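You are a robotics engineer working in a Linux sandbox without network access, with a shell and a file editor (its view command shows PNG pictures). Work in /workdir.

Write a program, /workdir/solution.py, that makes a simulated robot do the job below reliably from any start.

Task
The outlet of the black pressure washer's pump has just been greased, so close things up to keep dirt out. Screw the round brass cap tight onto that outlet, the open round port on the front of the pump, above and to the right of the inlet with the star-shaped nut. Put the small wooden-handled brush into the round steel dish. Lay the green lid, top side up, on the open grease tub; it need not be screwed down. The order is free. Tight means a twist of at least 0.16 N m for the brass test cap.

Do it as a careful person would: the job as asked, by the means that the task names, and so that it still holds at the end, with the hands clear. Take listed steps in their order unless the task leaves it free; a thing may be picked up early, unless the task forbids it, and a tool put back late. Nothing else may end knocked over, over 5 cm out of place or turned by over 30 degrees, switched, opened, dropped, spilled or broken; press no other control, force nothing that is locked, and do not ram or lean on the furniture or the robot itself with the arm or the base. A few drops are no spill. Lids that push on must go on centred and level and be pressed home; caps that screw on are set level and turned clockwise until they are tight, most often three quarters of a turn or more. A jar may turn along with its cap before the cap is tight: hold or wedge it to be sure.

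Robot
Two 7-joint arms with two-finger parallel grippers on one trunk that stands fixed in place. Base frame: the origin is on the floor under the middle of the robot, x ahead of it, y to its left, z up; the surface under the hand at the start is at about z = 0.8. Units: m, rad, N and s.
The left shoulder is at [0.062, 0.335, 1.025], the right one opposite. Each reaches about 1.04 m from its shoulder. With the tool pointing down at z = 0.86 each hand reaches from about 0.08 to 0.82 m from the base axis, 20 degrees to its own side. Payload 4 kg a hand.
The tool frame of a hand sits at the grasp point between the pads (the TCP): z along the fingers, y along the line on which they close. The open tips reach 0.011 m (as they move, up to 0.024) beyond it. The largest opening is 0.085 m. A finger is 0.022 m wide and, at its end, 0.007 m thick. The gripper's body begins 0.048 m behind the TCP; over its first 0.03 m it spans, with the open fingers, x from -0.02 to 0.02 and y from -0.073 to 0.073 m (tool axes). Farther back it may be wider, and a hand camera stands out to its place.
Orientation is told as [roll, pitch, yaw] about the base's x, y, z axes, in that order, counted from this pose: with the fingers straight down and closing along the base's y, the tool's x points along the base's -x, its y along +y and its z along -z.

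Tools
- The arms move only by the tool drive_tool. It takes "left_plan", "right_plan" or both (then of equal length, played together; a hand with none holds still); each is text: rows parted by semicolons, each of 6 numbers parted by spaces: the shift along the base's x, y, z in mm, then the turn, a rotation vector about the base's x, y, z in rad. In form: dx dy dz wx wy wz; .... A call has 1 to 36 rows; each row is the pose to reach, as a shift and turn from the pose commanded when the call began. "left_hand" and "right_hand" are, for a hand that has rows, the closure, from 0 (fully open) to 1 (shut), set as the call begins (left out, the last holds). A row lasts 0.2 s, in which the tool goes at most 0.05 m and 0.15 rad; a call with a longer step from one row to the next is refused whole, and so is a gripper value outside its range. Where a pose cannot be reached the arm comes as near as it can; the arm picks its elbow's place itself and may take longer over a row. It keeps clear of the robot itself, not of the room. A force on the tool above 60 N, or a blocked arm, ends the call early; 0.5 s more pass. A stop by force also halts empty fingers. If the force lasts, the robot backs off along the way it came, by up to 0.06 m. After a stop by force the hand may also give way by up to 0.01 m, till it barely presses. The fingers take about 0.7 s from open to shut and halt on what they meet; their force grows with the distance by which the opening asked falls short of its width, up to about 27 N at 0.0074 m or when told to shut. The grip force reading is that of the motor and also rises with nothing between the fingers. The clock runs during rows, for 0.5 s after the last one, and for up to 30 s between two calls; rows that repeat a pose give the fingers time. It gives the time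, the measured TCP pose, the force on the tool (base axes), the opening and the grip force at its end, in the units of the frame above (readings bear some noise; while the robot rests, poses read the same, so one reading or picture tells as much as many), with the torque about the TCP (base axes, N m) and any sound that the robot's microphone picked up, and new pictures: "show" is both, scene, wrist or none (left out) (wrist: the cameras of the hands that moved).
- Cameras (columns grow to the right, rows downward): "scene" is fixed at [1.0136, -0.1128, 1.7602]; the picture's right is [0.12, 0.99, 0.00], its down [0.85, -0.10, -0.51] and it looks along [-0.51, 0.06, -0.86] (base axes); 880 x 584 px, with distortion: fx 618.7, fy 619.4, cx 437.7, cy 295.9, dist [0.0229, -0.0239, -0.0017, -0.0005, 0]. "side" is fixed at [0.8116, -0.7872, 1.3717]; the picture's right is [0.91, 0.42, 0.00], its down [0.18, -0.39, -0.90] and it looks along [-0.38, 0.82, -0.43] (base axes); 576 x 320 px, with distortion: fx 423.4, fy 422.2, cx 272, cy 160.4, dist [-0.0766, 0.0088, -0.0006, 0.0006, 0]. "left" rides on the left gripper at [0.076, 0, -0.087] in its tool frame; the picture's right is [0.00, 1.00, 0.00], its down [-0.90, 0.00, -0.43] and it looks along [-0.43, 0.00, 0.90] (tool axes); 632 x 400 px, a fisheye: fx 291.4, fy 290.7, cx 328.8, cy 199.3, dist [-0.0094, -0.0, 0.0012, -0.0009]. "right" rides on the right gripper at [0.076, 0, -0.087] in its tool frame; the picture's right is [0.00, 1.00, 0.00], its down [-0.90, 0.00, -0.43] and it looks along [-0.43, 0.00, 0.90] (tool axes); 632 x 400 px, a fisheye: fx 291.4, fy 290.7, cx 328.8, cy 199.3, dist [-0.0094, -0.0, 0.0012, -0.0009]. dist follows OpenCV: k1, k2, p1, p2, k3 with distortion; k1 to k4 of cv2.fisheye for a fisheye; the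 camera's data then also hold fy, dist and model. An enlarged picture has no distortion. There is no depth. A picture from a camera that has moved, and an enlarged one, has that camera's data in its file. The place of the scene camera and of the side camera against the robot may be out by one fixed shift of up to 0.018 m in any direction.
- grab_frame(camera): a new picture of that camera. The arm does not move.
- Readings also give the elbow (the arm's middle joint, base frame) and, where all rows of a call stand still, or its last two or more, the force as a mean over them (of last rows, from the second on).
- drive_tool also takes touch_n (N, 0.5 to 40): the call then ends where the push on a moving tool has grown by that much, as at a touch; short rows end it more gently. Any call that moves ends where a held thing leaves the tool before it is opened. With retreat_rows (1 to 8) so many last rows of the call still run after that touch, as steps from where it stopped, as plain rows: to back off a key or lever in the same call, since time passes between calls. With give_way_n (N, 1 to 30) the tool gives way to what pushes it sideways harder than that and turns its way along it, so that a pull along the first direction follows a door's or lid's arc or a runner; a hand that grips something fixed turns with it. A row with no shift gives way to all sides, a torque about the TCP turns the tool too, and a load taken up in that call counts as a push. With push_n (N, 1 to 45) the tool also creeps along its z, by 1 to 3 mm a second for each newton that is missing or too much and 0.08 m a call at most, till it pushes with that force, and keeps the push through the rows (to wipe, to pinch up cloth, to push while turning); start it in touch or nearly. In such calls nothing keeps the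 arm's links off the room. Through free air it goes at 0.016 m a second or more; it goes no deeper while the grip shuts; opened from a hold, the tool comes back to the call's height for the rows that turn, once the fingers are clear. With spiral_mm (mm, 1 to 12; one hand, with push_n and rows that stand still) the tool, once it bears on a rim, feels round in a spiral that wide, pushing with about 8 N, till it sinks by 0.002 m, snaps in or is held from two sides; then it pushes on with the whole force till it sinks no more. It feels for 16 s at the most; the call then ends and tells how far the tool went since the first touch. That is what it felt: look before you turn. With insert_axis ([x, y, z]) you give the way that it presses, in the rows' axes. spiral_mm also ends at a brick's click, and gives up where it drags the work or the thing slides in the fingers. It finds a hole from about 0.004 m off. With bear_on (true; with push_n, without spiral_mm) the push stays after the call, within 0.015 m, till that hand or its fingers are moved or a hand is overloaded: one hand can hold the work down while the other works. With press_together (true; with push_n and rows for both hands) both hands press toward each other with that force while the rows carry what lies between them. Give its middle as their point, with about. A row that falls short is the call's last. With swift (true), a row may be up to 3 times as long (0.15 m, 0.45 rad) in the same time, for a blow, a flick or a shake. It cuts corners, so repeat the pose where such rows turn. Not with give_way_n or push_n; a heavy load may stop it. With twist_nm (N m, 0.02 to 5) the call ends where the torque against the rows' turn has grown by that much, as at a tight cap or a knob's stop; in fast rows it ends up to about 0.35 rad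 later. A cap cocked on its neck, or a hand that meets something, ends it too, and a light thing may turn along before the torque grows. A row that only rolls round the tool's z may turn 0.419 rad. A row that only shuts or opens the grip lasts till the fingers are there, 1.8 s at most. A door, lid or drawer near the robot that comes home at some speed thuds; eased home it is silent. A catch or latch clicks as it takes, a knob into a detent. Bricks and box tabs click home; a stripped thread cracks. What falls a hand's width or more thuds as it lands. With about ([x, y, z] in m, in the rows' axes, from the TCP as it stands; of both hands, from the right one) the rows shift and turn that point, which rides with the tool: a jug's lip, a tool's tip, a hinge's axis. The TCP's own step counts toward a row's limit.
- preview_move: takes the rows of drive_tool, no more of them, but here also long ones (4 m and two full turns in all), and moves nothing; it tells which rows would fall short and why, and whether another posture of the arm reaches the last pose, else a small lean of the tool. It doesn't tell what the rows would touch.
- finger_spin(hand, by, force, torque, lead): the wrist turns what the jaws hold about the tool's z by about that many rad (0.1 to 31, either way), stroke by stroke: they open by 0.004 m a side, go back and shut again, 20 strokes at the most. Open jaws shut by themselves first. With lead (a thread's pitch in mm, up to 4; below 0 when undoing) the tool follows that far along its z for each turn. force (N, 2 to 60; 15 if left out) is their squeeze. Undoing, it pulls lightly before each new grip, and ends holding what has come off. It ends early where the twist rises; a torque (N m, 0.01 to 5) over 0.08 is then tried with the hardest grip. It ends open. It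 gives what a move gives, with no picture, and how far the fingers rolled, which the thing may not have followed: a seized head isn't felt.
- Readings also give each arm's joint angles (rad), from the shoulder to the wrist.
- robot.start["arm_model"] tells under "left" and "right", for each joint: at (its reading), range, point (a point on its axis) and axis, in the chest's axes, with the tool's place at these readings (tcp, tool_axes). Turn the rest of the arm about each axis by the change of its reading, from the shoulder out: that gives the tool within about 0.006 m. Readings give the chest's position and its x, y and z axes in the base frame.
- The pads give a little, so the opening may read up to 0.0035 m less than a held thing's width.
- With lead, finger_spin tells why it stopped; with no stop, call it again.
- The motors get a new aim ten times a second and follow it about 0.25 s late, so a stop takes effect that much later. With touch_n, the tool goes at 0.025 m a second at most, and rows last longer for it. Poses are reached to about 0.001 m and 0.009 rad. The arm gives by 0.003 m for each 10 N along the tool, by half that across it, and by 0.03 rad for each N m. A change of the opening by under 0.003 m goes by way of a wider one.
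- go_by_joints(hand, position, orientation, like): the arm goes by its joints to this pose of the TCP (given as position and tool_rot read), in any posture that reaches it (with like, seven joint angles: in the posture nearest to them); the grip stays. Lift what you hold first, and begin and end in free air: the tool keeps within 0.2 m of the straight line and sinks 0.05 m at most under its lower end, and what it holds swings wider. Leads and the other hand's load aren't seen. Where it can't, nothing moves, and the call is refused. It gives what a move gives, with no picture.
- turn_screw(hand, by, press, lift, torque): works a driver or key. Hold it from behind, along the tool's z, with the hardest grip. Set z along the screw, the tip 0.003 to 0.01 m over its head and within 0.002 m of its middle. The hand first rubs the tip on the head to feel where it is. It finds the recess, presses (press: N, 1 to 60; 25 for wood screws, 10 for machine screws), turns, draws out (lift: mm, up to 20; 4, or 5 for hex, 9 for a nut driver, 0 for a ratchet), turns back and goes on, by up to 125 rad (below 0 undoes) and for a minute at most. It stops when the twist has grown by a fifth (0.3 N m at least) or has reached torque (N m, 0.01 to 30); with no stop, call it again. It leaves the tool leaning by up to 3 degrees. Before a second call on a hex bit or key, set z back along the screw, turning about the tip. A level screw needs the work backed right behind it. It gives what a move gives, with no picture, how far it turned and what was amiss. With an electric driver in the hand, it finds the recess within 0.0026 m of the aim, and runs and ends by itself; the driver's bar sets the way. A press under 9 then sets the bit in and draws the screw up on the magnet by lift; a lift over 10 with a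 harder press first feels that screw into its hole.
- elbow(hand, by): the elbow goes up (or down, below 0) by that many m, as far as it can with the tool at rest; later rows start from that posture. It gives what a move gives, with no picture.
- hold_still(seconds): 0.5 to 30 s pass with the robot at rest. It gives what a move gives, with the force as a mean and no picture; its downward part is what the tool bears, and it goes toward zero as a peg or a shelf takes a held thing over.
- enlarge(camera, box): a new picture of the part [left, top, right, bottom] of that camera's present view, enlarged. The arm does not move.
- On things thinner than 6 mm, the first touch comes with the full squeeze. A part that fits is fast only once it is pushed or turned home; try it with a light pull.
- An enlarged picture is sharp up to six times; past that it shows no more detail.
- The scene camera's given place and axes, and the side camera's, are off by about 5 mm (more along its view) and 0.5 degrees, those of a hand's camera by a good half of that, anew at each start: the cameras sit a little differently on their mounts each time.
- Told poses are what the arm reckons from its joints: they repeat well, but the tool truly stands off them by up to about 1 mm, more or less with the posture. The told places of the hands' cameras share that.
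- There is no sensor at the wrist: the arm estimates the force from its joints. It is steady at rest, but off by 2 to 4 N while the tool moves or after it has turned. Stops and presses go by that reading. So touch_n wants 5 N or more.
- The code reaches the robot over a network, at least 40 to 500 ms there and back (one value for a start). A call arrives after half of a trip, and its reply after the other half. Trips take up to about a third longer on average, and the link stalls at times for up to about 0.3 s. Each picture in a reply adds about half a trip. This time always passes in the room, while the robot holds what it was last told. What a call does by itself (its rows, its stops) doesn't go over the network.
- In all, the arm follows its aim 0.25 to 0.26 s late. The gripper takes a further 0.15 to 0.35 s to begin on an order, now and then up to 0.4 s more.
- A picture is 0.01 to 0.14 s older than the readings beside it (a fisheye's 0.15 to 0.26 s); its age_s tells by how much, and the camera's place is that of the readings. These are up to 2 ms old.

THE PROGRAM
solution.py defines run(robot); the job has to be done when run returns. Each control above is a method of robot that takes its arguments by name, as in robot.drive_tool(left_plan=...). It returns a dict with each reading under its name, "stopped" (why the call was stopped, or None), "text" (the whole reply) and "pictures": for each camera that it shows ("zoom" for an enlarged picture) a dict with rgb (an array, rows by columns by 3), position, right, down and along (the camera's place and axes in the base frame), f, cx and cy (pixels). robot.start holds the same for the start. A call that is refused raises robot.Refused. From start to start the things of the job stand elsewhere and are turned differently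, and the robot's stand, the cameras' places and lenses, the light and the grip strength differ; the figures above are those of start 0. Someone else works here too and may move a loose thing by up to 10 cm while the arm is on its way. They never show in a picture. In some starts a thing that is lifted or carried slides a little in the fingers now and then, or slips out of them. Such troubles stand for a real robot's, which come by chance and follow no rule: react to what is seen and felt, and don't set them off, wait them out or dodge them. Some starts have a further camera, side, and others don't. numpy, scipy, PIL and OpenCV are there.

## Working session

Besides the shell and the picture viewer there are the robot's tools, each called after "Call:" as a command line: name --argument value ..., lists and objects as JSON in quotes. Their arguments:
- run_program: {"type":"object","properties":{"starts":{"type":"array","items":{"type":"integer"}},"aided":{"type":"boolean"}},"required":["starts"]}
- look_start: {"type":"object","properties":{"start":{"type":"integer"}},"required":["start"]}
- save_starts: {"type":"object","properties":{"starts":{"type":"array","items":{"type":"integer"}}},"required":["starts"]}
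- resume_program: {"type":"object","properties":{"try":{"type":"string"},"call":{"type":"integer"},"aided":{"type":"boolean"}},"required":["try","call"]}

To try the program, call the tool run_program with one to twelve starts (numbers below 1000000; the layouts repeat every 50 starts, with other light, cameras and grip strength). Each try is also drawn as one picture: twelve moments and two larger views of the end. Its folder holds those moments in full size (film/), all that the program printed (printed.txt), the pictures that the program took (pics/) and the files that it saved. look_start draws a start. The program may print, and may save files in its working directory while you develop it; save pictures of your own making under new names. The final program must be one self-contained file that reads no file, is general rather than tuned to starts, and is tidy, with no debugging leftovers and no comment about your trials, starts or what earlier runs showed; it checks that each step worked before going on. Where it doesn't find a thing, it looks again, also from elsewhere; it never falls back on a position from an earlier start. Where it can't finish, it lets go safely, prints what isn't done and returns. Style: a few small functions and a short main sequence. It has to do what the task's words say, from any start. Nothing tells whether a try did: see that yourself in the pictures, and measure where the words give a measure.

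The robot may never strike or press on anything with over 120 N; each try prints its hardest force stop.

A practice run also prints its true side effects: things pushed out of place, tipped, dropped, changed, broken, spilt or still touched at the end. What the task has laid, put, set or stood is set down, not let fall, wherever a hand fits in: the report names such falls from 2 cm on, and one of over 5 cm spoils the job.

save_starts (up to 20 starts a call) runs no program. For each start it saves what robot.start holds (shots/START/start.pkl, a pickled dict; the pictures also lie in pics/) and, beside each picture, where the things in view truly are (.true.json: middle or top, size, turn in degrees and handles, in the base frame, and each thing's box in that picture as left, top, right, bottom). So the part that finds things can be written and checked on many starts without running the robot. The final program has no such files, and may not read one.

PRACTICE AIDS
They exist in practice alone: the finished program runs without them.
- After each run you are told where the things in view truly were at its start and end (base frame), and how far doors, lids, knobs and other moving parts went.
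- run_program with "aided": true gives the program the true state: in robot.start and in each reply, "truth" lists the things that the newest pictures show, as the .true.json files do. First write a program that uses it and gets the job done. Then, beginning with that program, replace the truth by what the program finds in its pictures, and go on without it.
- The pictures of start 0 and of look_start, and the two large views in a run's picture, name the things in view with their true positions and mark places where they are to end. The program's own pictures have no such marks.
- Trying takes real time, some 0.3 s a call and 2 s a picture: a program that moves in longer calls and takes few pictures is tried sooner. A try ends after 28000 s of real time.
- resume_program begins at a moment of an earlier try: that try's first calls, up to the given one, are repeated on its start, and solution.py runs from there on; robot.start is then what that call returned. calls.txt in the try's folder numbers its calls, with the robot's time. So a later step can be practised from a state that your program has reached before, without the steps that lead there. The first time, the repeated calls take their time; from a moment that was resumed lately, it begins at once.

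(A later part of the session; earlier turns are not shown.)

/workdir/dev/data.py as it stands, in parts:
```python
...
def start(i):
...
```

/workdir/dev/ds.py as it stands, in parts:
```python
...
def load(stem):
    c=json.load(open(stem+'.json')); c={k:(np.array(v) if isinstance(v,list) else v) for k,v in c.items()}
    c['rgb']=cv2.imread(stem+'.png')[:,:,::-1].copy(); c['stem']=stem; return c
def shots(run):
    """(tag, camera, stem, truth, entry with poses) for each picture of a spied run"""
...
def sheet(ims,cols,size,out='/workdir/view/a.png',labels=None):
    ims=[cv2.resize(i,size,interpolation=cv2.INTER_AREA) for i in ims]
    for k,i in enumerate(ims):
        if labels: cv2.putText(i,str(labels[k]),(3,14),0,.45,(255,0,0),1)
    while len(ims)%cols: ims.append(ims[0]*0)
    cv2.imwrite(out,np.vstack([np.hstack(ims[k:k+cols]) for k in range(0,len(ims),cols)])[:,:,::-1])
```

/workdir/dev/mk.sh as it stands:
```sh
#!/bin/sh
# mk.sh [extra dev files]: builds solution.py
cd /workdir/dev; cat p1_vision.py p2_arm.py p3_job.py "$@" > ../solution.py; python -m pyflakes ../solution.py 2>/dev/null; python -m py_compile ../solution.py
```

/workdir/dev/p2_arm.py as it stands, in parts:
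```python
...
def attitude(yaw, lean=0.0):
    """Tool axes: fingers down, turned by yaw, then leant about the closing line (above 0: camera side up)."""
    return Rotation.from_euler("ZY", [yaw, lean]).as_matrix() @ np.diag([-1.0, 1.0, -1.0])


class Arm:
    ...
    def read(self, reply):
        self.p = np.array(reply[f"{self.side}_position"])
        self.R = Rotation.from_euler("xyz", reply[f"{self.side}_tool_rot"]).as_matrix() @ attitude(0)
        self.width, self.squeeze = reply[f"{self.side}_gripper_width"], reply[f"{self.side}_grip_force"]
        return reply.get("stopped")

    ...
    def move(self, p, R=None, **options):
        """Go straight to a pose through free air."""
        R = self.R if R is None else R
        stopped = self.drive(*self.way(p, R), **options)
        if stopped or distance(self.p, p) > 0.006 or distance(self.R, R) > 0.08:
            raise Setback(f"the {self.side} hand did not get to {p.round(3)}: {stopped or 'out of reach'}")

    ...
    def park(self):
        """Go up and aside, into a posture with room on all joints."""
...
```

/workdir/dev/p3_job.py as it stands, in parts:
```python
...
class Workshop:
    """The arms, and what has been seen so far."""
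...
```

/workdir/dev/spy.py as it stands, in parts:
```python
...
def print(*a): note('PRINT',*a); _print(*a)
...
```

```bash
cd /workdir && cat dev/t2.py dev/ds.py dev/lg.py; ls runs; cat runs/017_start3/notes.txt | cut -c1-190
```

```text
import sys,time,os; sys.path.insert(0,'/workdir/dev'); os.chdir('/workdir')
import p1_vision as v3
from p1_vision import *; from ds import *
import functools
np.set_printoptions(linewidth=250,suppress=True)
@functools.lru_cache(None)
def white(run,side): return white_point(load(f'{run}/pics/000_{side}')['rgb'])
def get(s,side):
    c=load(s[2]); return analysed(c,white(s[2].split('/pics')[0],side))
def draw(c,name,p):
    im=c['rgb'].copy(); sh=SHAPES[name]; F=frames(c,p.centre[None],p.axis[None])[0]
    for o in sh.outline:
        for u,v in project(c,p.centre+o@F): cv2.circle(im,(int(round(u*8)),int(round(v*8))),20,(255,0,0),-1,shift=3)
    return im
def profile(c,p,radii,heights,span=np.pi):
    cc=blurred(dict(c,grey=np.ones_like(c['grey'])),p.centre,0)
    return np.array([[agreement(cc,Shape(0,'grey',[arc(r,h)],[],[arc(r,h,span)],0),p.centre[None],p.axis[None])[0] for r in radii] for h in heights])
def show(out,radii,heights):
    print('      ',np.round(np.array(radii)*1e4).astype(int))
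    for h,row in zip(heights,np.mean(out,0)): print('%6.1f'%(h*1000),np.round(row*100).astype(int))
TOP=dict(lid=0,tub=0.02,dish=0.021,cap=0,brush=0)
import pickle,glob,json,cv2,numpy as np,os
from scipy.spatial.transform import Rotation as Rot
def load(stem):
    c=json.load(open(stem+'.json')); c={k:(np.array(v) if isinstance(v,list) else v) for k,v in c.items()}
    c['rgb']=cv2.imread(stem+'.png')[:,:,::-1].copy(); c['stem']=stem; return c
def shots(run):
    """(tag, camera, stem, truth, entry with poses) for each picture of a spied run"""
    L=pickle.load(open(run+'/log.pkl','rb')); fs=sorted(glob.glob(run+'/pics/*.png')); out=[]; T={}; last=None
    groups={}
    for f in fs: groups.setdefault(os.path.basename(f)[:3],[]).append(f)
    groups=[groups[k] for k in sorted(groups)]; i=0
    for e in L:
        T={**T,**e['truth']}
        if 'left_position' in e: last=e
        if e['pics']:
            for f in groups[i]: out.append((e['tag'],os.path.basename(f)[4:-4],f[:-4],T,last))
            i+=1
    assert i==len(groups),(i,len(groups))
    return out
def pose(e,side): return np.array(e[side+'_position']),Rot.from_euler('xyz',e[side+'_tool_rot']).as_matrix()@np.diag([-1.,1,-1])
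def pick(pattern,tags,cam):
    return [s for r in sorted(glob.glob(pattern)) if os.path.exists(r+'/log.pkl') for s in shots(r) if s[0] in tags and s[1] in cam]
def sheet(ims,cols,size,out='/workdir/view/a.png',labels=None):
    ims=[cv2.resize(i,size,interpolation=cv2.INTER_AREA) for i in ims]
    for k,i in enumerate(ims):
        if labels: cv2.putText(i,str(labels[k]),(3,14),0,.45,(255,0,0),1)
    while len(ims)%cols: ims.append(ims[0]*0)
    cv2.imwrite(out,np.vstack([np.hstack(ims[k:k+cols]) for k in range(0,len(ims),cols)])[:,:,::-1])
import pickle,sys,numpy as np
from scipy.spatial.transform import Rotation as Rot
L=pickle.load(open(sys.argv[1]+'/log.pkl','rb')); name=sys.argv[2]; side=sys.argv[3]
a,b=(int(sys.argv[4]),int(sys.argv[5])) if len(sys.argv)>4 else (0,10000)
for e in L[a:b]:
    if side+'_position' not in e: print(e['n'],e['call'],e['tag']); continue
    p=np.array(e[side+'_position']); R=Rot.from_euler('xyz',e[side+'_tool_rot']).as_matrix()@np.diag([-1,1,-1])
    t=e['truth'].get(name)
    snd=[l for l in e.get('text','').split('\n') if 'sound' in l or 'heard' in l]
    print(e['n'],e['call'][:7],e['tag'],'t',e['time_s'],np.round(p,3),'w',e[side+'_gripper_width'],'g',e[side+'_grip_force'],t and (t['centre'],t['yaw'],t['tilt'],np.round(R.T@(t['centre']-p)*1000,1).tolist()),(e.get('stopped') or '')[:60],*snd)
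003_start0
004_start0
005_start0
006_start0
007_start0
008_start0
009_start0
010_start0
011_start1
011_start2
012_start2
012_start3
012_start4
012_start5
012_start6
012_start7
012_start8
012_start9
013_start10
013_start11
013_start12
013_start13
013_start14
013_start15
013_start16
013_start17
013_start18
013_start19
014_start1
014_start10
014_start14
014_start16
014_start20
014_start21
014_start7
014_start8
015_start22
015_start25
015_start3
015_start9
016_start22
016_start3
017_start22
017_start3
  6 fit find_washer gauge 0.81 [0.8047, 0.0535, 1.0316] tilt 90.0 | err [3.7, 1.5, -0.4] true tilt None
  7 fit find_washer gauge 0.79 [0.7576, 0.0483, 1.0393] tilt 90.0 | err [-43.4, -3.7, 7.3] true tilt None
 13 fit calibrate dish 0.79 [0.4601, -0.1889, 0.843] tilt 0.0 | err [1.1, 1.1, 1.0] true tilt 0
 13 fit calibrate dish 0.77 [0.4584, -0.1903, 0.8442] tilt 0.0 | err [-0.6, -0.3, 2.2] true tilt 0
 13 fit calibrate dish 0.78 [0.4616, -0.1915, 0.8429] tilt 0.0 | err [2.6, -1.5, 0.9] true tilt 0
 21 fit calibrate lid 0.92 [0.442, 0.2935, 0.8034] tilt 0.0 | err [-2.0, 2.5, -1.6] true tilt 0
 21 fit calibrate lid 0.85 [0.4409, 0.2892, 0.8038] tilt 0.0 | err [-3.1, -1.8, -1.2] true tilt 0
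 21 fit calibrate lid 0.92 [0.4462, 0.2924, 0.8044] tilt 0.0 | err [2.2, 1.4, -0.6] true tilt 0
 25 fit find lid 0.79 [0.4436, 0.2906, 0.805] tilt 0.4 | err [-0.4, -0.4, -0.0] true tilt 0
 28 fit pick lid 0.86 [0.4438, 0.2905, 0.8055] tilt 0.4 | err [-0.2, -0.5, 0.5] true tilt 0
 33 fit measure_below tub 0.89 [0.5124, 0.071, 0.84] tilt 0.0 | err [-0.6, -1.0, -0.0] true tilt 0
 34 fit look_at_load lid 0.80 [0.5154, 0.1431, 0.8705] tilt 0.9 | err [0.4, 0.1, -1.5] true tilt 0
 36 fit look_at_load lid 0.66 [0.5117, 0.0688, 0.8623] tilt 6.7 | err [-0.3, -2.2, -1.7] true tilt 1
 38 stop cover_tub/lower/feel: stopped in row 9 (left hand): the force on the tool changed by as much as was asked; the commanded pose now li
 45 fit find lid 0.77 [0.5129, 0.0717, 0.8382] tilt 0.3 | err [-0.1, -0.3, -0.8] true tilt 0
 51 fit find brush 0.79 [0.5809, -0.1764, 0.8056] tilt 92.7 | err [-5.1, -41.4, 1.6] true tilt 23
 54 fit pick brush 0.65 [0.581, -0.1744, 0.8078] tilt 92.7 | err [-5.0, -39.4, 3.8] true tilt 23
 59 fit measure_below dish 0.74 [0.4597, -0.1895, 0.8416] tilt 0.0 | err [0.7, 0.5, -0.4] true tilt 0
 61 stop stow_brush/lower/feel: stopped in row 25 (right hand): the force on the tool changed by as much as was asked; the commanded pose now 
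 68 fit find brush 0.69 [0.4607, -0.1792, 0.828] tilt 107.9 | err [0.7, -39.2, -11.0] true tilt 27
 70 fit <genexpr> cap 0.05 [0.6893, 0.0039, 1.0004] tilt 90.0 | err [219.3, 23.9, 191.4] true tilt 0
 70 fit <genexpr> outlet 0.50 [0.7485, -0.0026, 0.9656] tilt 90.0 | err [-1.5, -1.1, 0.6] true tilt None
 74 fit find cap 0.48 [0.4708, -0.02, 0.8112] tilt 5.5 | err [0.8, -0.0, 2.2] true tilt 0
 77 fit pick cap 0.34 [0.4707, -0.021, 0.8102] tilt 5.5 | err [0.7, -1.0, 1.2] true tilt 0
 82 fit look_at_load cap 0.33 [0.7213, -0.0035, 0.9668] tilt 96.3 | err [-1.7, -1.5, 1.8] true tilt 90
 84 stop cap_outlet/start_thread: stopped in row 3 (right hand): it sank and bears again, or is held from two sides; the commanded pose is now t
 86 stop cap_outlet/start_thread/feel: stopped in row 8 (right hand): the force on the tool changed by as much as was asked; the commanded pose now l
 91 fit <genexpr> cap 0.34 [0.7495, -0.002, 0.9661] tilt 90.0 | err [-1.5, -0.0, 1.1] true tilt 90
 91 fit <genexpr> outlet 0.16 [0.7428, -0.0289, 0.9281] tilt 90.0 | err [-7.2, -27.4, -36.9] true tilt None
 95 stop cap_outlet/tighten: the twist at the wrist rose to the torque asked for
 97 stop cap_outlet/look_at_outlet/travel/move: stopped in row 14 (right hand): the arm was blocked (upper arm on something outside); the commanded pose is no
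 97 PRINT cap_outlet: the right hand did not get to [ 0.698 -0.003  0.966]: stopped in row 14 (right hand): the arm was blocked (upper arm on something outside); the commanded pose is now th
 98 stop recover: stopped in row 3 (right hand): the arm was blocked (upper arm on something outside); the commanded pose is now
101 stop cap_outlet/look_at_outlet/travel/move: stopped in row 3 (right hand): the arm was blocked (upper arm on something outside); the commanded pose is now
101 PRINT cap_outlet: the right hand did not get to [ 0.698 -0.003  0.966]: stopped in row 3 (right hand): the arm was blocked (upper arm on something outside); the commanded pose is now the
102 stop recover: stopped in row 3 (right hand): the arm was blocked (upper arm on something outside); the commanded pose is now
105 stop cap_outlet/look_at_outlet/travel/move: stopped in row 2 (right hand): the arm was blocked (upper arm on something outside); the commanded pose is now
105 PRINT cap_outlet: the right hand did not get to [ 0.698 -0.003  0.966]: stopped in row 2 (right hand): the arm was blocked (upper arm on something outside); the commanded pose is now the
106 stop recover: stopped in row 2 (right hand): the arm was blocked (upper arm on something outside); the commanded pose is now
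109 stop cap_outlet/look_at_outlet/travel/move: stopped in row 2 (right hand): the arm was blocked (upper arm on something outside); the commanded pose is now
109 PRINT cap_outlet: the right hand did not get to [ 0.698 -0.003  0.966]: stopped in row 2 (right hand): the arm was blocked (upper arm on something outside); the commanded pose is now the
110 stop recover: stopped in row 2 (right hand): the arm was blocked (upper arm on something outside); the commanded pose is now
113 stop cap_outlet/look_at_outlet/travel/move: stopped in row 2 (right hand): the arm was blocked (upper arm on something outside); the commanded pose is now
113 PRINT cap_outlet: the right hand did not get to [ 0.698 -0.003  0.966]: stopped in row 2 (right hand): the arm was blocked (upper arm on something outside); the commanded pose is now the
114 stop recover: stopped in row 3 (right hand): the arm was blocked (upper arm on something outside); the commanded pose is now
117 stop cap_outlet/look_at_outlet/travel/move: stopped in row 2 (right hand): the arm was blocked (upper arm on something outside); the commanded pose is now
117 PRINT cap_outlet: the right hand did not get to [ 0.698 -0.003  0.966]: stopped in row 2 (right hand): the arm was blocked (upper arm on something outside); the commanded pose is now the
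118 stop recover: stopped in row 2 (right hand): the arm was blocked (upper arm on something outside); the commanded pose is now
121 stop cap_outlet/look_at_outlet/travel/move: stopped in row 2 (right hand): the arm was blocked (upper arm on something outside); the commanded pose is now
121 PRINT cap_outlet: the right hand did not get to [ 0.698 -0.003  0.966]: stopped in row 2 (right hand): the arm was blocked (upper arm on something outside); the commanded pose is now the
122 stop recover: stopped in row 3 (right hand): the arm was blocked (upper arm on something outside); the commanded pose is now
125 stop cap_outlet/look_at_outlet/travel/move: stopped in row 2 (right hand): the arm was blocked (upper arm on something outside); the commanded pose is now
125 PRINT cap_outlet: the right hand did not get to [ 0.698 -0.003  0.966]: stopped in row 2 (right hand): the arm was blocked (upper arm on something outside); the commanded pose is now the
126 stop recover: stopped in row 3 (right hand): the arm was blocked (upper arm on something outside); the commanded pose is now
133 fit find lid 0.78 [0.5128, 0.0716, 0.8378] tilt 0.5 | err [-0.2, -0.4, -1.2] true tilt 0
139 fit find brush 0.66 [0.4659, -0.128, 0.8262] tilt 102.5 | err [-28.1, -27.0, -7.8] true tilt 112
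142 fit pick brush 0.72 [0.4664, -0.1282, 0.8255] tilt 102.5 | err [-27.6, -27.2, -8.5] true tilt 112
147 fit measure_below dish 0.45 [0.4723, -0.1037, 0.8413] tilt 0.0 | err [1.3, 1.3, -0.7] true tilt 0
149 stop stow_brush/lower/feel: stopped in row 25 (right hand): the force on the tool changed by as much as was asked; the commanded pose now 
156 fit find brush 0.66 [0.4792, -0.0977, 0.8287] tilt 108.1 | err [-26.8, -26.7, -10.3] true tilt 110
158 fit <genexpr> cap 0.38 [0.7532, -0.0023, 0.965] tilt 90.0 | err [0.2, -0.3, 0.0] true tilt 90
158 fit <genexpr> outlet 0.17 [0.7416, -0.0293, 0.9282] tilt 90.0 | err [-8.4, -27.8, -36.8] true tilt None
159 PRINT All done.
```

```bash
cd /workdir && python - <<'E'
import sys; sys.path.insert(0,'dev')
from t2 import *
ims=[];lab=[]
for r in ['runs/017_start3','runs/017_start22']:
    for s in shots(r):
        if 'stow_brush' in s[0] and s[1]=='zoom':
            ims.append(load(s[2])['rgb']); lab.append(s[2][-8:-5]+s[0][10:22]+str(ims[-1].shape[:2]))
print(len(ims))
sheet(ims[:6]+ims[12:18],4,(400,400),labels=lab[:6]+lab[12:18])
E
python dev/lg.py runs/017_start3 cap right 66 100 | cut -c1-200
python - <<'E'
import pickle
L=pickle.load(open('/workdir/runs/017_start3/log.pkl','rb'))
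for e in L[66:100]:
    if 'right_position' in e: print(e['n'],e['call'],e['right_joint angles'],e['right_elbow'],e['right_tool_rot'])
print(L[95]['text'])
E
```

```text
71
66 enlarge stow_brush/find/close_ups/look
67 drive_t stow_brush/find/close_ups/travel/move t 163.3 [ 0.461 -0.179  0.89 ] w 0.0852 g 0.1 ([0.47, -0.02, 0.809], -90.0, 0, [51.4, -150.5, 82.2]) 
68 enlarge stow_brush/find/close_ups/look
69 drive_t cap_outlet/look_at_outlet/travel/move t 169.7 [ 0.657 -0.006  0.972] w 0.0852 g 0.0 ([0.47, -0.02, 0.809], -90.0, 0, [-163.5, 15.4, -186.8]) 
70 enlarge cap_outlet/look_at_outlet/look
71 drive_t cap_outlet/find/close_ups/travel/move t 176.7 [ 0.474 -0.015  0.89 ] w 0.0852 g 0.0 ([0.47, -0.02, 0.809], -90.0, 0, [-2.9, -5.4, 81.1]) 
72 enlarge cap_outlet/find/close_ups/look
73 drive_t cap_outlet/find/close_ups/travel/move t 180.4 [ 0.474 -0.014  0.89 ] w 0.0852 g 0.1 ([0.47, -0.02, 0.809], -90.0, 0, [-6.8, 2.3, 80.6]) 
74 enlarge cap_outlet/find/close_ups/look
75 drive_t cap_outlet/fetch/pick/travel/move t 185.6 [ 0.471 -0.019  0.885] w 0.0492 g 0.1 ([0.47, -0.02, 0.809], -90.0, 0, [-1.3, -0.4, 75.7]) 
76 drive_t cap_outlet/fetch/pick/feel t 192.2 [ 0.471 -0.02   0.83 ] w 0.0492 g 0.1 ([0.47, -0.02, 0.809], -90.0, 0, [-0.3, -1.5, 20.5]) 
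77 enlarge cap_outlet/fetch/pick/look
78 drive_t cap_outlet/fetch/pick/set_fingers t 195.3 [ 0.471 -0.02   0.83 ] w 0.03 g 32.9 ([0.471, -0.021, 0.81], -90.0, 0, [-0.8, -0.0, 19.7]) 
79 drive_t cap_outlet/fetch/pick/set_fingers t 196.4 [ 0.471 -0.02   0.83 ] w 0.03 g 33.0 ([0.471, -0.021, 0.81], -90.0, 0, [-0.8, -0.1, 19.7]) 
80 drive_t cap_outlet/fetch/pick/move t 198.0 [ 0.47  -0.02   0.885] w 0.03 g 32.5 ([0.47, -0.021, 0.865], -90.0, 0, [-0.9, 0.0, 19.7]) 
81 drive_t cap_outlet/start_thread/travel/move t 202.1 [ 0.703 -0.002  0.965] w 0.03 g 33.3 ([0.723, -0.002, 0.965], -90.0, 90, [-0.2, 0.2, 20.2]) 
82 enlarge cap_outlet/start_thread/look_at_load/look
83 drive_t cap_outlet/start_thread/move t 204.5 [ 0.716 -0.002  0.966] w 0.03 g 32.9 ([0.736, -0.002, 0.964], -101.0, 84, [-0.1, 0.4, 20.3]) 
84 drive_t cap_outlet/start_thread t 222.2 [ 0.731 -0.002  0.967] w 0.03 g 33.3 ([0.75, -0.002, 0.965], -90.0, 90, [0.3, 0.5, 19.5]) stopped in row 3 (right hand): it sank and bears again, or i
85 drive_t cap_outlet/start_thread t 226.3 [ 0.731 -0.004  0.964] w 0.03 g 32.5 ([0.751, -0.002, 0.965], 90.0, 90, [0.1, -0.7, 20.0]) 
86 drive_t cap_outlet/start_thread/feel t 228.5 [ 0.731 -0.004  0.964] w 0.03 g 32.8 ([0.751, -0.002, 0.965], 90.0, 90, [0.1, -0.7, 20.0]) stopped in row 8 (right hand): the force on the tool changed
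87 drive_t cap_outlet/start_thread/release/set_fingers t 230.6 [ 0.731 -0.004  0.964] w 0.0492 g 0.1 ([0.751, -0.002, 0.965], 90.0, 90, [0.1, -0.6, 20.0]) 
88 drive_t cap_outlet/start_thread/release/set_fingers t 231.8 [ 0.731 -0.004  0.964] w 0.0492 g 0.1 ([0.751, -0.002, 0.965], 90.0, 90, [0.1, -0.6, 20.0]) 
89 drive_t cap_outlet/start_thread/move t 233.2 [ 0.69  -0.004  0.964] w 0.0492 g 0.1 ([0.751, -0.002, 0.965], 90.0, 90, [4.5, -0.1, 60.9]) 
90 drive_t cap_outlet/look_at_outlet/travel/move t 237.3 [ 0.699 -0.003  0.966] w 0.0852 g 0.0 ([0.751, -0.002, 0.965], 90.0, 90, [-0.9, -0.7, 52.0]) 
91 enlarge cap_outlet/look_at_outlet/look
92 drive_t cap_outlet/tighten/set_fingers t 240.8 [ 0.699 -0.003  0.966] w 0.0492 g 0.1 ([0.751, -0.002, 0.965], 90.0, 90, [-0.9, -0.7, 52.0]) 
93 drive_t cap_outlet/tighten/set_fingers t 242.0 [ 0.699 -0.003  0.966] w 0.0492 g 0.1 ([0.751, -0.002, 0.965], 90.0, 90, [-0.9, -0.7, 52.0]) 
94 drive_t cap_outlet/tighten/move t 243.7 [ 0.732 -0.002  0.965] w 0.0492 g 0.0 ([0.751, -0.002, 0.965], 90.0, 90, [-0.2, -0.5, 19.2]) 
95 finger_ cap_outlet/tighten t 292.3 [ 0.733 -0.002  0.964] w 0.0444 g 0.0 ([0.753, -0.002, 0.965], -90.0, 90, [-0.8, -0.2, 19.9]) the twist at the wrist rose to the torque asked for
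96 drive_t cap_outlet/tighten/move t 293.7 [ 0.693 -0.001  0.964] w 0.0492 g 0.0 ([0.753, -0.002, 0.965], -90.0, 90, [-0.7, -0.5, 60.1]) 
97 drive_t cap_outlet/look_at_outlet/travel/move t 297.7 [ 0.701 -0.007  0.979] w 0.0852 g 0.1 ([0.753, -0.002, 0.965], -90.0, 90, [2.2, -15.9, 51.4]) stopped in row 14 (right hand): the arm was block
98 drive_t recover t 299.6 [ 0.68  -0.017  1.   ] w 0.0852 g 0.1 ([0.753, -0.002, 0.965], -90.0, 90, [7.6, -41.9, 70.9]) stopped in row 3 (right hand): the arm was blocked (upper ar
99 drive_t recover/set_fingers t 300.7 [ 0.68  -0.017  1.001] w 0.0852 g 0.0 ([0.753, -0.002, 0.965], -90.0, 90, [7.5, -41.9, 71.1]) 
67 drive_tool [0.637, 0.476, 0.401, 1.817, -0.241, 0.897, 0.147] [0.2198, -0.2189, 1.3981] [-0.007, -0.002, -2.873]
69 drive_tool [1.522, 1.299, 1.112, 1.922, -0.89, -0.592, -0.482] [0.0891, 0.076, 1.1329] [-2.113, 1.571, 1.023]
71 drive_tool [1.211, 0.836, 1.051, 1.492, 2.398, -1.257, -1.121] [0.179, -0.0368, 1.303] [-0.005, 0.0, -1.054]
73 drive_tool [1.304, 0.99, 1.347, 1.503, 2.175, -1.419, -2.529] [0.1638, 0.01, 1.251] [0.004, 0.002, -2.616]
75 drive_tool [1.288, 0.937, 1.258, 1.532, 2.236, -1.342, -2.032] [0.1651, -0.0039, 1.2691] [0.002, 0.002, -2.092]
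76 drive_tool [1.269, 1.007, 1.196, 1.592, 2.161, -1.243, -1.981] [0.1759, 0.0101, 1.2452] [0.002, 0.002, -2.094]
78 drive_tool [1.269, 1.007, 1.196, 1.59, 2.161, -1.243, -1.981] [0.1759, 0.0101, 1.2452] [0.002, 0.002, -2.094]
79 drive_tool [1.269, 1.007, 1.196, 1.59, 2.161, -1.243, -1.981] [0.1759, 0.0101, 1.2452] [0.002, 0.002, -2.094]
80 drive_tool [1.29, 0.937, 1.264, 1.536, 2.234, -1.344, -2.026] [0.165, -0.0029, 1.2689] [0.002, 0.002, -2.094]
81 drive_tool [1.524, 1.716, 1.585, 1.808, 0.033, -0.288, -1.747] [0.0912, 0.0839, 0.9579] [0.07, 1.571, -3.066]
83 drive_tool [1.484, 1.546, 1.504, 1.775, 0.157, -0.29, -1.693] [0.1078, 0.088, 1.029] [-0.025, 1.462, 3.117]
84 drive_tool [1.447, 1.538, 1.492, 1.738, 0.11, -0.291, -1.611] [0.1231, 0.0859, 1.0319] [0.199, 1.463, -2.939]
85 drive_tool [1.248, 1.255, 0.932, 1.785, -0.705, -0.822, -2.452] [0.195, 0.0481, 1.15] [-1.616, -0.4, 1.686]
86 drive_tool [1.246, 1.25, 0.927, 1.787, -0.703, -0.824, -2.447] [0.196, 0.047, 1.1531] [-1.614, -0.398, 1.684]
87 drive_tool [1.246, 1.251, 0.927, 1.785, -0.705, -0.824, -2.447] [0.196, 0.048, 1.1519] [-1.616, -0.398, 1.684]
88 drive_tool [1.246, 1.251, 0.927, 1.785, -0.705, -0.824, -2.447] [0.196, 0.048, 1.1519] [-1.616, -0.398, 1.684]
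89 drive_tool [1.326, 1.232, 0.922, 1.897, -0.735, -0.869, -2.459] [0.164, 0.055, 1.1598] [-1.616, -0.4, 1.686]
90 drive_tool [1.527, 1.635, 1.492, 1.817, -0.274, -0.3, -1.368] [0.0899, 0.089, 0.9919] [-0.122, 1.571, 3.019]
92 drive_tool [1.527, 1.634, 1.492, 1.817, -0.274, -0.3, -1.368] [0.0899, 0.089, 0.9919] [-0.974, 1.571, 2.168]
93 drive_tool [1.527, 1.634, 1.492, 1.817, -0.274, -0.3, -1.368] [0.0899, 0.089, 0.9919] [-0.963, 1.571, 2.178]
94 drive_tool [1.45, 1.635, 1.497, 1.728, -0.281, -0.288, -1.356] [0.1218, 0.085, 0.9911] [-0.859, 1.571, 2.283]
95 finger_spin [0.091, 1.56, -1.319, 1.665, -0.033, -1.751, -2.087] [0.4801, -0.302, 1.036] [1.571, -1.309, -1.572]
96 drive_tool [0.113, 1.562, -1.321, 1.772, -0.038, -1.88, -2.091] [0.479, -0.2921, 1.0339] [1.571, -1.309, -1.572]
97 drive_tool [0.117, 1.943, -1.806, 1.761, 0.419, -1.778, -3.051] [0.4531, -0.297, 0.878] [1.592, 0.208, -1.576]
98 drive_tool [0.119, 1.932, -1.81, 1.836, 0.45, -1.85, -3.016] [0.4551, -0.296, 0.882] [1.625, 0.215, -1.579]
99 drive_tool [0.119, 1.932, -1.812, 1.836, 0.45, -1.85, -3.014] [0.4551, -0.296, 0.882] [1.623, 0.215, -1.579]
time_s: 292.3
left_position: [0.42, 0.4397, 1.1499]
left_tool_rot: [-0.002, -0.002, 1.004]
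left_wrist_force: [-0.5, 0.9, 0.6]
left_mean force: [-0.7, 0.92, 0.72]
left_moment: [-0.2, -0.16, -0.23]
left_gripper_width: 0.0852
left_grip_force: 0.0
left_joint angles: [-0.202, 0.145, 0.119, 1.368, -0.017, 1.627, 2.456]
left_elbow: [0.1191, 0.3479, 1.441]
right_position: [0.7331, -0.0016, 0.9643]
right_tool_rot: [1.571, -1.309, -1.572]
right_wrist_force: [-0.4, 3.1, 0.8]
right_mean force: [-0.33, 3.36, 0.92]
right_moment: [-0.02, 0.13, -0.12]
right_gripper_width: 0.0444
right_grip_force: 0.0
right_joint angles: [0.091, 1.56, -1.319, 1.665, -0.033, -1.751, -2.087]
right_elbow: [0.4801, -0.302, 1.036]
the right upper arm leant on something, up to 17 N
chest position: [0.0001, 0.0, 1.0248]
chest axes: [[1.0, 0.0, 0.0], [0.0, 1.0, 0.0], [0.0, 0.0, 1.0]]
fingers rolled: 10.507
strokes: 5
stopped: the twist at the wrist rose to the torque asked for
```

View /workdir/view/a.png

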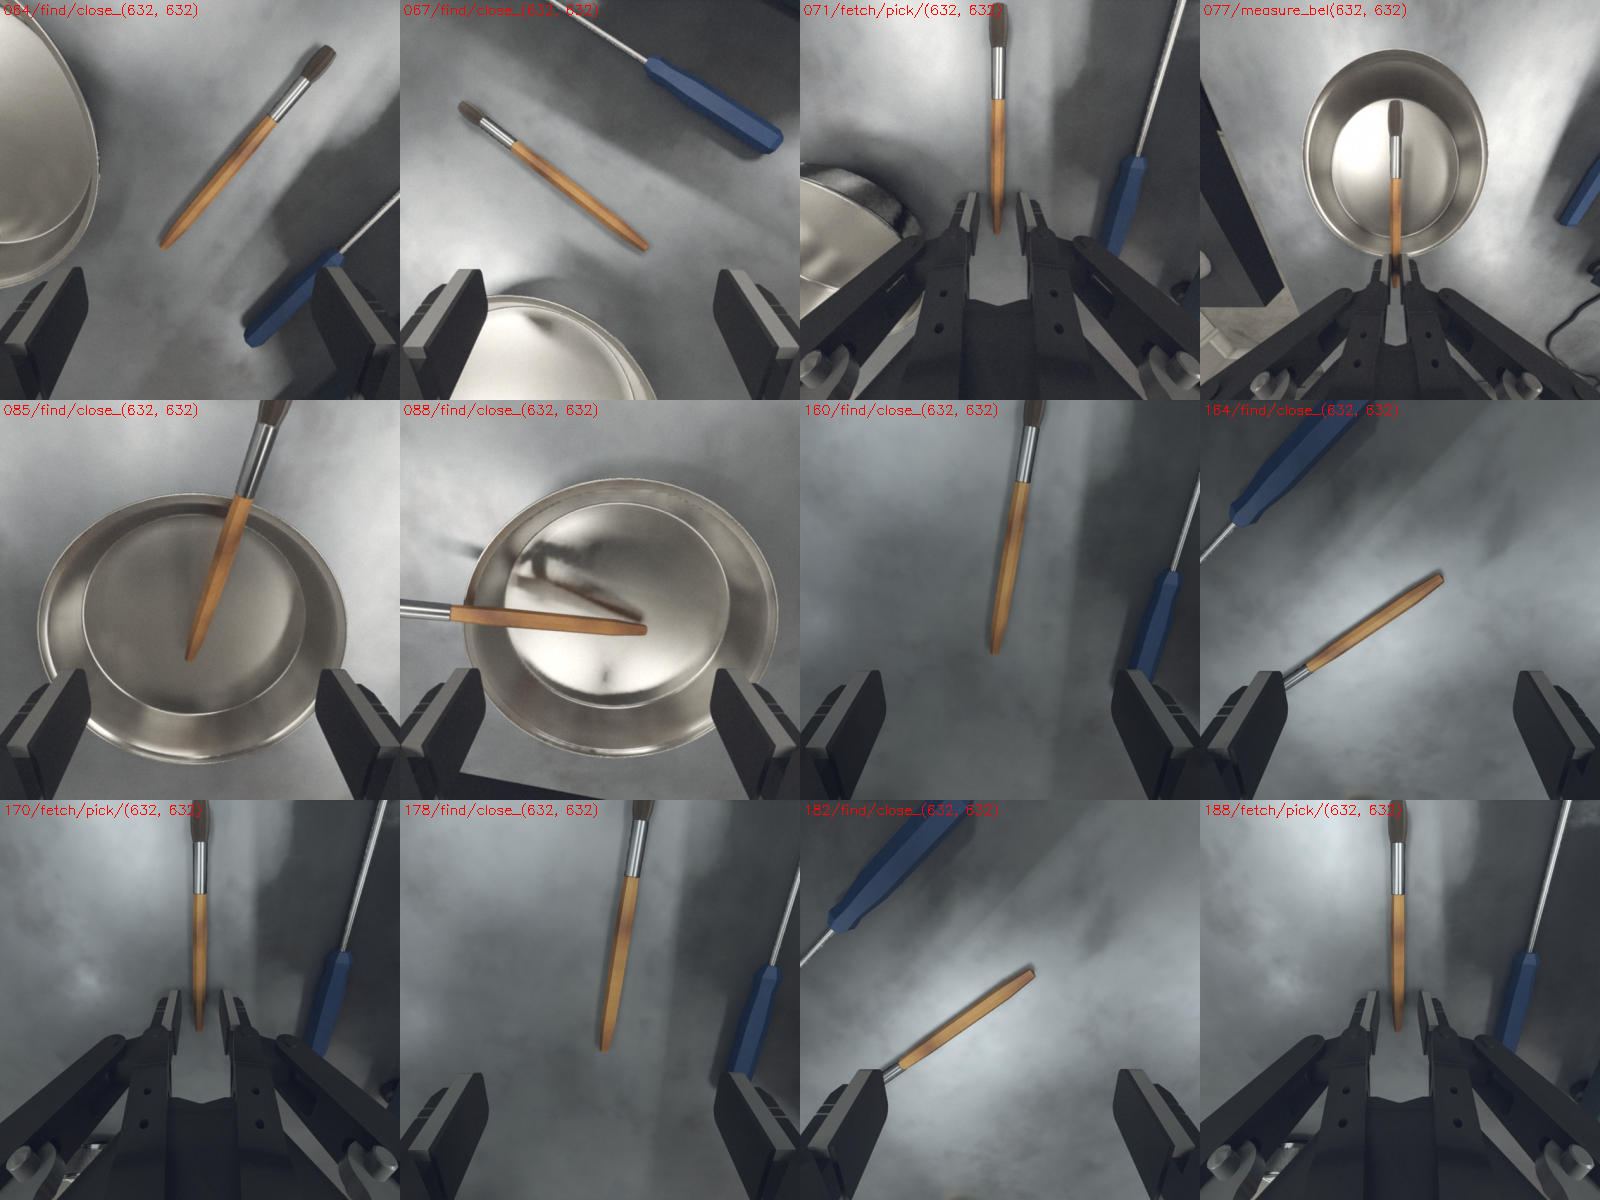

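```bash
cd /workdir && python - <<'E'
import pickle,glob
for f in sorted(glob.glob('runs/*/log.pkl')):
    L=pickle.load(open(f,'rb'))
    last=None
    for e in L:
        if e.get('call')=='finger_spin':
            print(f[5:-8],e['kw'],'\n   before',last['right_joint angles'],last['right_elbow'],'\n   after ',e['right_joint angles'],e['right_elbow'],[l for l in e['text'].split('\n') if 'lean' in l or 'roll' in l or 'strok' in l],e['stopped'], round(e['time_s']-last['time_s']))
        if 'right_position' in e: last=e
E
for r in runs/00[4-9]* runs/010*; do echo $r; grep -n -i "finger_spin" $r/calls.txt | cut -c1-200; done; grep -n -i -B12 -A3 "rolled" runs/010*/printed.txt | cut -c1-220 | head -80
```

```text
011_start1 {'hand': 'right', 'by': 30, 'force': 15, 'torque': 0.25, 'lead': 1.5} 
   before [0.602, 0.939, -0.047, 2.044, 2.501, 1.468, -0.668] [0.3431, -0.1421, 1.2729] 
   after  [0.241, 1.042, -0.564, 2.026, 2.648, 1.677, -2.267] [0.4129, -0.25, 1.24] ['fingers rolled: 11.729', 'strokes: 6'] the twist at the wrist rose to the torque asked for 58
012_start2 {'hand': 'right', 'by': 30, 'force': 15, 'torque': 0.25, 'lead': 1.5} 
   before [0.901, 0.976, 0.14, 1.829, 2.271, 1.257, -0.623] [0.2808, -0.06, 1.2599] 
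   after  [0.438, 1.082, -0.567, 1.806, 2.51, 1.621, -2.227] [0.3979, -0.1789, 1.2249] ['fingers rolled: 11.903', 'strokes: 6'] the twist at the wrist rose to the torque asked for 60
012_start3 {'hand': 'right', 'by': 30, 'force': 15, 'torque': 0.25, 'lead': 1.5} 
   before [0.843, 1.007, 0.166, 1.696, 2.304, 1.154, -0.576] [0.3012, -0.0679, 1.249] 
   after  [0.447, 1.07, -0.459, 1.679, 2.512, 1.447, -2.168] [0.3938, -0.1761, 1.2298] ['fingers rolled: 11.903', 'strokes: 6'] the twist at the wrist rose to the torque asked for 58
012_start4 {'hand': 'right', 'by': 30, 'force': 15, 'torque': 0.25, 'lead': 1.5} 
   before [0.77, 0.956, 0.065, 1.941, 2.388, 1.365, -0.679] [0.3109, -0.0949, 1.2672] 
   after  [0.4, 1.033, -0.473, 1.922, 2.545, 1.62, -2.3] [0.3941, -0.1961, 1.2429] ['fingers rolled: 11.729', 'strokes: 6'] the twist at the wrist rose to the torque asked for 59
012_start5 {'hand': 'right', 'by': 30, 'force': 15, 'torque': 0.25, 'lead': 1.5} 
   before [0.679, 0.972, 0.052, 1.819, 2.466, 1.264, -0.62] [0.334, -0.1161, 1.2611] 
   after  [0.318, 1.07, -0.499, 1.798, 2.642, 1.515, -2.232] [0.411, -0.2209, 1.2299] ['fingers rolled: 11.903', 'strokes: 6'] the twist at the wrist rose to the torque asked for 58
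012_start6 {'hand': 'right', 'by': 30, 'force': 15, 'torque': 0.25, 'lead': 1.5} 
   before [0.737, 0.958, 0.01, 1.937, 2.389, 1.391, -0.639] [0.3189, -0.103, 1.2668] 
   after  [0.36, 1.065, -0.552, 1.915, 2.564, 1.667, -2.258] [0.405, -0.2069, 1.2319] ['fingers rolled: 11.903', 'strokes: 6'] the twist at the wrist rose to the torque asked for 58
012_start7 {'hand': 'right', 'by': 30, 'force': 15, 'torque': 0.25, 'lead': 1.5} 
   before [1.302, 1.745, 1.63, 1.688, 0.017, -0.389, 0.572] [0.182, 0.065, 0.9459] 
   after  [0.99, 1.122, 0.681, 1.681, -0.7, -0.867, 0.145] [0.2749, -0.0149, 1.2039] ['fingers rolled: 12.374', 'strokes: 6'] the twist at the wrist rose to the torque asked for 60
012_start8 {'hand': 'right', 'by': 30, 'force': 15, 'torque': 0.25, 'lead': 1.5} 
   before [0.157, 1.094, -0.623, 1.918, 2.74, 1.613, -0.213] [0.4279, -0.278, 1.2208] 
   after  [-0.016, 1.251, -0.915, 1.892, 2.906, 1.677, -2.908] [0.4579, -0.344, 1.162] ['fingers rolled: 15.533', 'strokes: 6'] None 64
012_start9 {'hand': 'right', 'by': 30, 'force': 15, 'torque': 0.25, 'lead': 1.5} 
   before [0.63, 1.005, 0.195, 1.766, 2.578, 1.175, -0.744] [0.3512, -0.125, 1.2489] 
   after  [0.559, 0.997, 0.089, 1.758, 2.594, 1.206, -0.764] [0.3629, -0.1471, 1.253] ['fingers rolled: 12.619', 'strokes: 7'] the twist at the wrist rose to the torque asked for 69
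017_start22 {'hand': 'right', 'by': 20, 'force': 15, 'torque': 0.3, 'lead': 1.5} 
   before [0.12, 1.122, -0.735, 2.044, 2.751, 1.763, -2.508] [0.4349, -0.2921, 1.211] 
   after  [0.59, 0.934, -0.045, 2.056, 2.527, 1.463, -0.915] [0.3442, -0.1468, 1.276] ['fingers rolled: 11.24', 'strokes: 6'] the twist at the wrist rose to the torque asked for 68
017_start3 {'hand': 'right', 'by': 20, 'force': 15, 'torque': 0.3, 'lead': 1.5} 
   before [1.45, 1.635, 1.497, 1.728, -0.281, -0.288, -1.356] [0.1218, 0.085, 0.9911] 
   after  [0.091, 1.56, -1.319, 1.665, -0.033, -1.751, -2.087] [0.4801, -0.302, 1.036] ['the right upper arm leant on something, up to 17 N', 'fingers rolled: 10.507', 'strokes: 5'] the twist at the wrist rose to the torque asked for 49
runs/004_start0
runs/005_start0
25:25 80.0 s finger_spin
28:28 133.3 s finger_spin
31:31 146.9 s finger_spin
runs/006_start0
22:22 91.1 s finger_spin
runs/007_start0
22:22 91.1 s finger_spin
runs/008_start0
22:22 91.1 s finger_spin
26:26 107.5 s finger_spin
30:30 131.4 s finger_spin
34:34 156.0 s finger_spin
38:38 179.1 s finger_spin
42:42 201.3 s finger_spin
runs/009_start0
runs/010_start0
```

```bash
cd /workdir && python - <<'E'
import pickle,numpy as np
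s=pickle.load(open('shots/3/start.pkl','rb'))
for side in ['right','left']:
    m=s['arm_model'][side]
    for k,v in m.items(): print(side,k,np.round(v,4).tolist())
E
ls dev
```

```text
right at [0.5657, 0.095, -0.0157, 1.2594, 0.0014, 1.787, 2.5608]
right range [[-3.0543, 3.0543], [-2.1991, 2.1991], [-3.0543, 3.0543], [0.0349, 2.5307], [-3.0543, 3.0543], [-2.042, 2.042], [-3.0543, 3.0543]]
right point [[0.06, -0.33, -0.1284], [0.0629, -0.3345, 0.0], [0.0831, -0.3292, 0.2094], [0.0965, -0.3132, 0.4189], [0.2631, -0.1962, 0.4636], [0.3495, -0.1392, 0.4864], [0.3495, -0.1391, 0.3189]]
right axis [[0.0, 0.0, 1.0], [-0.536, 0.8442, 0.0], [-0.08, -0.0508, -0.9955], [-0.5491, 0.8358, 0.0015], [-0.8164, -0.536, -0.2148], [-0.5488, 0.8359, 0.0], [-0.0002, -0.0002, 1.0]]
ba1.py
base.py
cam.py
capang.py
data.py
ds.py
e1.py
e10.py
e11.py
e2.py
e3.py
e4.py
e5.py
e6.py
e7.py
e8.py
e9.py
lg.py
mk.sh
p1_vision.py
p2_arm.py
p3_job.py
sheet.py
spy.py
t1.py
t10.py
t11.py
t12.py
t2.py
t3.py
t4.py
t5.py
t6.py
t7.py
t8.py
t9.py
v1.py
v2.py
v3.py
zs.pyTraceback (most recent call last):
  File "<stdin>", line 5, in <module>
    return _wrapfunc(a, 'round', decimals=decimals, out=out)
    return _wrapit(obj, method, *args, **kwds)
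    result = getattr(arr, method)(*args, **kwds)
numpy._core._exceptions._UFuncOutputCastingError: Cannot cast ufunc 'multiply' output from dtype('float64') to dtype('bool') with casting rule 'same_kind'
```

```bash
cd /workdir && cat > dev/e12.py <<'E'

def run(robot):
    shop=Workshop(robot); a=shop.right; shop.left.park(); a.park()
    out=np.array([0.75,-0.0015,0.965])
    def go(p,e,like):
        try:
            r=robot.go_by_joints(hand='right',position=list(map(float,p)),orientation=e,like=like); a.read(r)
            print(np.round(p,3),e,'->',r['time_s'],r['right_joint angles'],r['right_elbow'],r['stopped'],[l for l in r['text'].split('\n') if ':' not in l])
        except robot.Refused as x: print(np.round(p,3),'REFUSED',x)
    F=[0,np.pi/2,np.pi]; L2=[0.6,0.95,0,1.9,-0.7,-1.35,-0.65]; D=[0,0.3,0,1.3,0,1.55,2.1]
    for yaw in (-1.0,-2.6,0.2):
        a.move(np.array([0.47,-0.02,0.885]),attitude(yaw))
        go(out-0.14*X,F,L2)
        r=robot.hold_still(seconds=0.5); print(r['time_s'])
        go(a.home,[0,0,-1],D)
    go(out-0.14*X,F,[0.6,0.95,0,1.9,2.45,1.35,2.5])
    go(a.home,[0,0,-1],D)
    go([0.8,-0.15,0.95],F,L2)
    go([0.45,-0.2,0.78],[0,0,-1],D)
E
dev/mk.sh e12.py
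```

```text
(no output)
```

Call:
run_program --starts '[3]' --aided true

```text
start 3: the program ran to its end; ended at 104 s after 18 calls; force stops 2, the hardest at 78 N; side effects: washer is still touched; picture: runs/018_start3/film.png
truly, at the start (base frame, m): small grease brush middle [0.586, -0.135, 0.804], turned 82.0 degrees; parts dish top [0.459, -0.19, 0.814], turned 172.0 degrees; pressure washer middle [0.824, -0.125, 0.929], turned -90.0 degrees; lid of the grease tub middle [0.444, 0.291, 0.805], turned -179.0 degrees; tub of silicone grease middle [0.513, 0.072, 0.82], turned -127.0 degrees; steel parts dish middle [0.459, -0.19, 0.821], turned 172.0 degrees; brass test cap middle [0.47, -0.02, 0.809], turned -90.0 degrees
truly, at the end (base frame, m): small grease brush middle [0.586, -0.135, 0.804], turned 82.0 degrees; parts dish top [0.459, -0.19, 0.814], turned 172.0 degrees; pressure washer middle [0.824, -0.124, 0.929], turned -90.0 degrees; lid of the grease tub middle [0.444, 0.291, 0.805], turned -179.0 degrees; tub of silicone grease middle [0.513, 0.074, 0.82], turned -126.0 degrees; motor fan middle [0.823, -0.301, 0.918], turned to 0.0 degrees (shut 0.0, open 360.0); washer switch middle [0.733, -0.221, 0.929], turned to 0.0 degrees (shut 0.0, open 90.0); bent steel pick middle [0.667, -0.142, 0.805], turned 86.0 degrees; washer hood middle [0.81, -0.144, 1.023], turned to -0.0 degrees (shut 0.0, open 100.0); pressure washer cord middle [0.828, -0.472, 0.82]; cotton-tipped drying swab middle [0.65, -0.525, 0.804], turned -90.0 degrees; steel parts dish middle [0.459, -0.19, 0.821], turned 172.0 degrees; inlet swivel nut middle [0.764, 0.032, 0.911], turned to 0.0 degrees (shut 0.0, open 360.0); inlet screen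 middle [0.764, 0.032, 0.911], turned -90.0 degrees; pressure knob middle [0.816, 0.013, 1.031], turned to 0.0 degrees (shut 0.0, open 270.0); brass jetter middle [0.657, 0.03, 0.806], turned 28.0 degrees
truly, parts that move: washer switch turns from 0 (shut) to 90 (open) degrees: 0 at the start, 0 to 0 on the way, 0 at the end; upper middle drawer of the work bench slides from 0 (shut) to 360 (open) mm: 0 at the start, 0 to 0 on the way, 0 at the end; inlet swivel nut turns from 0 (shut) to 360 (open) degrees: -0 at the start, -0 to -0 on the way, 0 at the end; lower middle drawer of the work bench slides from 0 (shut) to 360 (open) mm: 0 at the start, 0 to 0 on the way, 0 at the end; pressure knob turns from 0 (shut) to 270 (open) degrees: 0 at the start, 0 to 0 on the way, 0 at the end; washer hood turns from 0 (shut) to 100 (open) degrees: -0 at the start, -0 to -0 on the way, -0 at the end; release sleeve of the hose coupler slides from 0 (shut) to 5 (open) mm: -0 at the start, -0 to -0 on the way, -0 at the end; motor fan turns from 0 (shut) to 360 (open) degrees: 0 at the start, 0 to 0 on the way, 0 at the end
[ 0.61  -0.002  0.965] [0, 1.5707963267948966, 3.141592653589793] -> 29.4 [1.182, 0.965, 0.349, 1.995, -1.014, -1.216, 0.021] [0.197, -0.011, 1.262] None []
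30.5
[ 0.42 -0.44  1.15] [0, 0, -1] -> 39.4 [-0.251, 0.147, 0.063, 1.365, -0.014, 1.63, 2.456] [0.119, -0.3509, 1.441] None []
[ 0.61  -0.002  0.965] [0, 1.5707963267948966, 3.141592653589793] -> 50.9 [1.178, 0.967, 0.346, 1.995, -1.011, -1.223, 0.019] [0.198, -0.011, 1.2619] None []
52.0
[ 0.42 -0.44  1.15] [0, 0, -1] -> 61.2 [-0.239, 0.147, 0.077, 1.365, -0.014, 1.628, 2.452] [0.119, -0.3501, 1.4408] None []
[ 0.61  -0.002  0.965] [0, 1.5707963267948966, 3.141592653589793] -> 73.4 [1.175, 0.965, 0.344, 1.998, -1.005, -1.223, 0.019] [0.1991, -0.012, 1.2631] None []
74.5
[ 0.42 -0.44  1.15] [0, 0, -1] -> 83.4 [-0.25, 0.147, 0.063, 1.365, -0.009, 1.627, 2.456] [0.1191, -0.3511, 1.441] None []
[ 0.61  -0.002  0.965] [0, 1.5707963267948966, 3.141592653589793] -> 90.4 [1.548, 1.19, 0.934, 2.004, 2.114, 0.759, 2.838] [0.0769, 0.062, 1.176] None []
[ 0.42 -0.44  1.15] [0, 0, -1] -> 97.3 [-0.22, 0.145, 0.099, 1.367, -0.014, 1.627, 2.457] [0.119, -0.349, 1.4409] None []
[ 0.8  -0.15  0.95] [0, 1.5707963267948966, 3.141592653589793] -> 102.6 [0.049, 0.621, 0.035, 1.627, -0.34, 0.061, 1.182] [0.306, -0.3231, 1.3671] stopped (right hand): the force on the tool passed its limit at 78 N (the readings are from after the stop); the commanded pose is now the measured one []
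[ 0.45 -0.2   0.78] [0, 0, -1] -> 104.4 [0.024, 0.621, 0.0, 1.702, -0.143, 0.091, 1.107] [0.305, -0.3291, 1.367] stopped (right hand): the force on the tool passed its limit at 60 N (the readings are from after the stop); the commanded pose is now the measured one []
```

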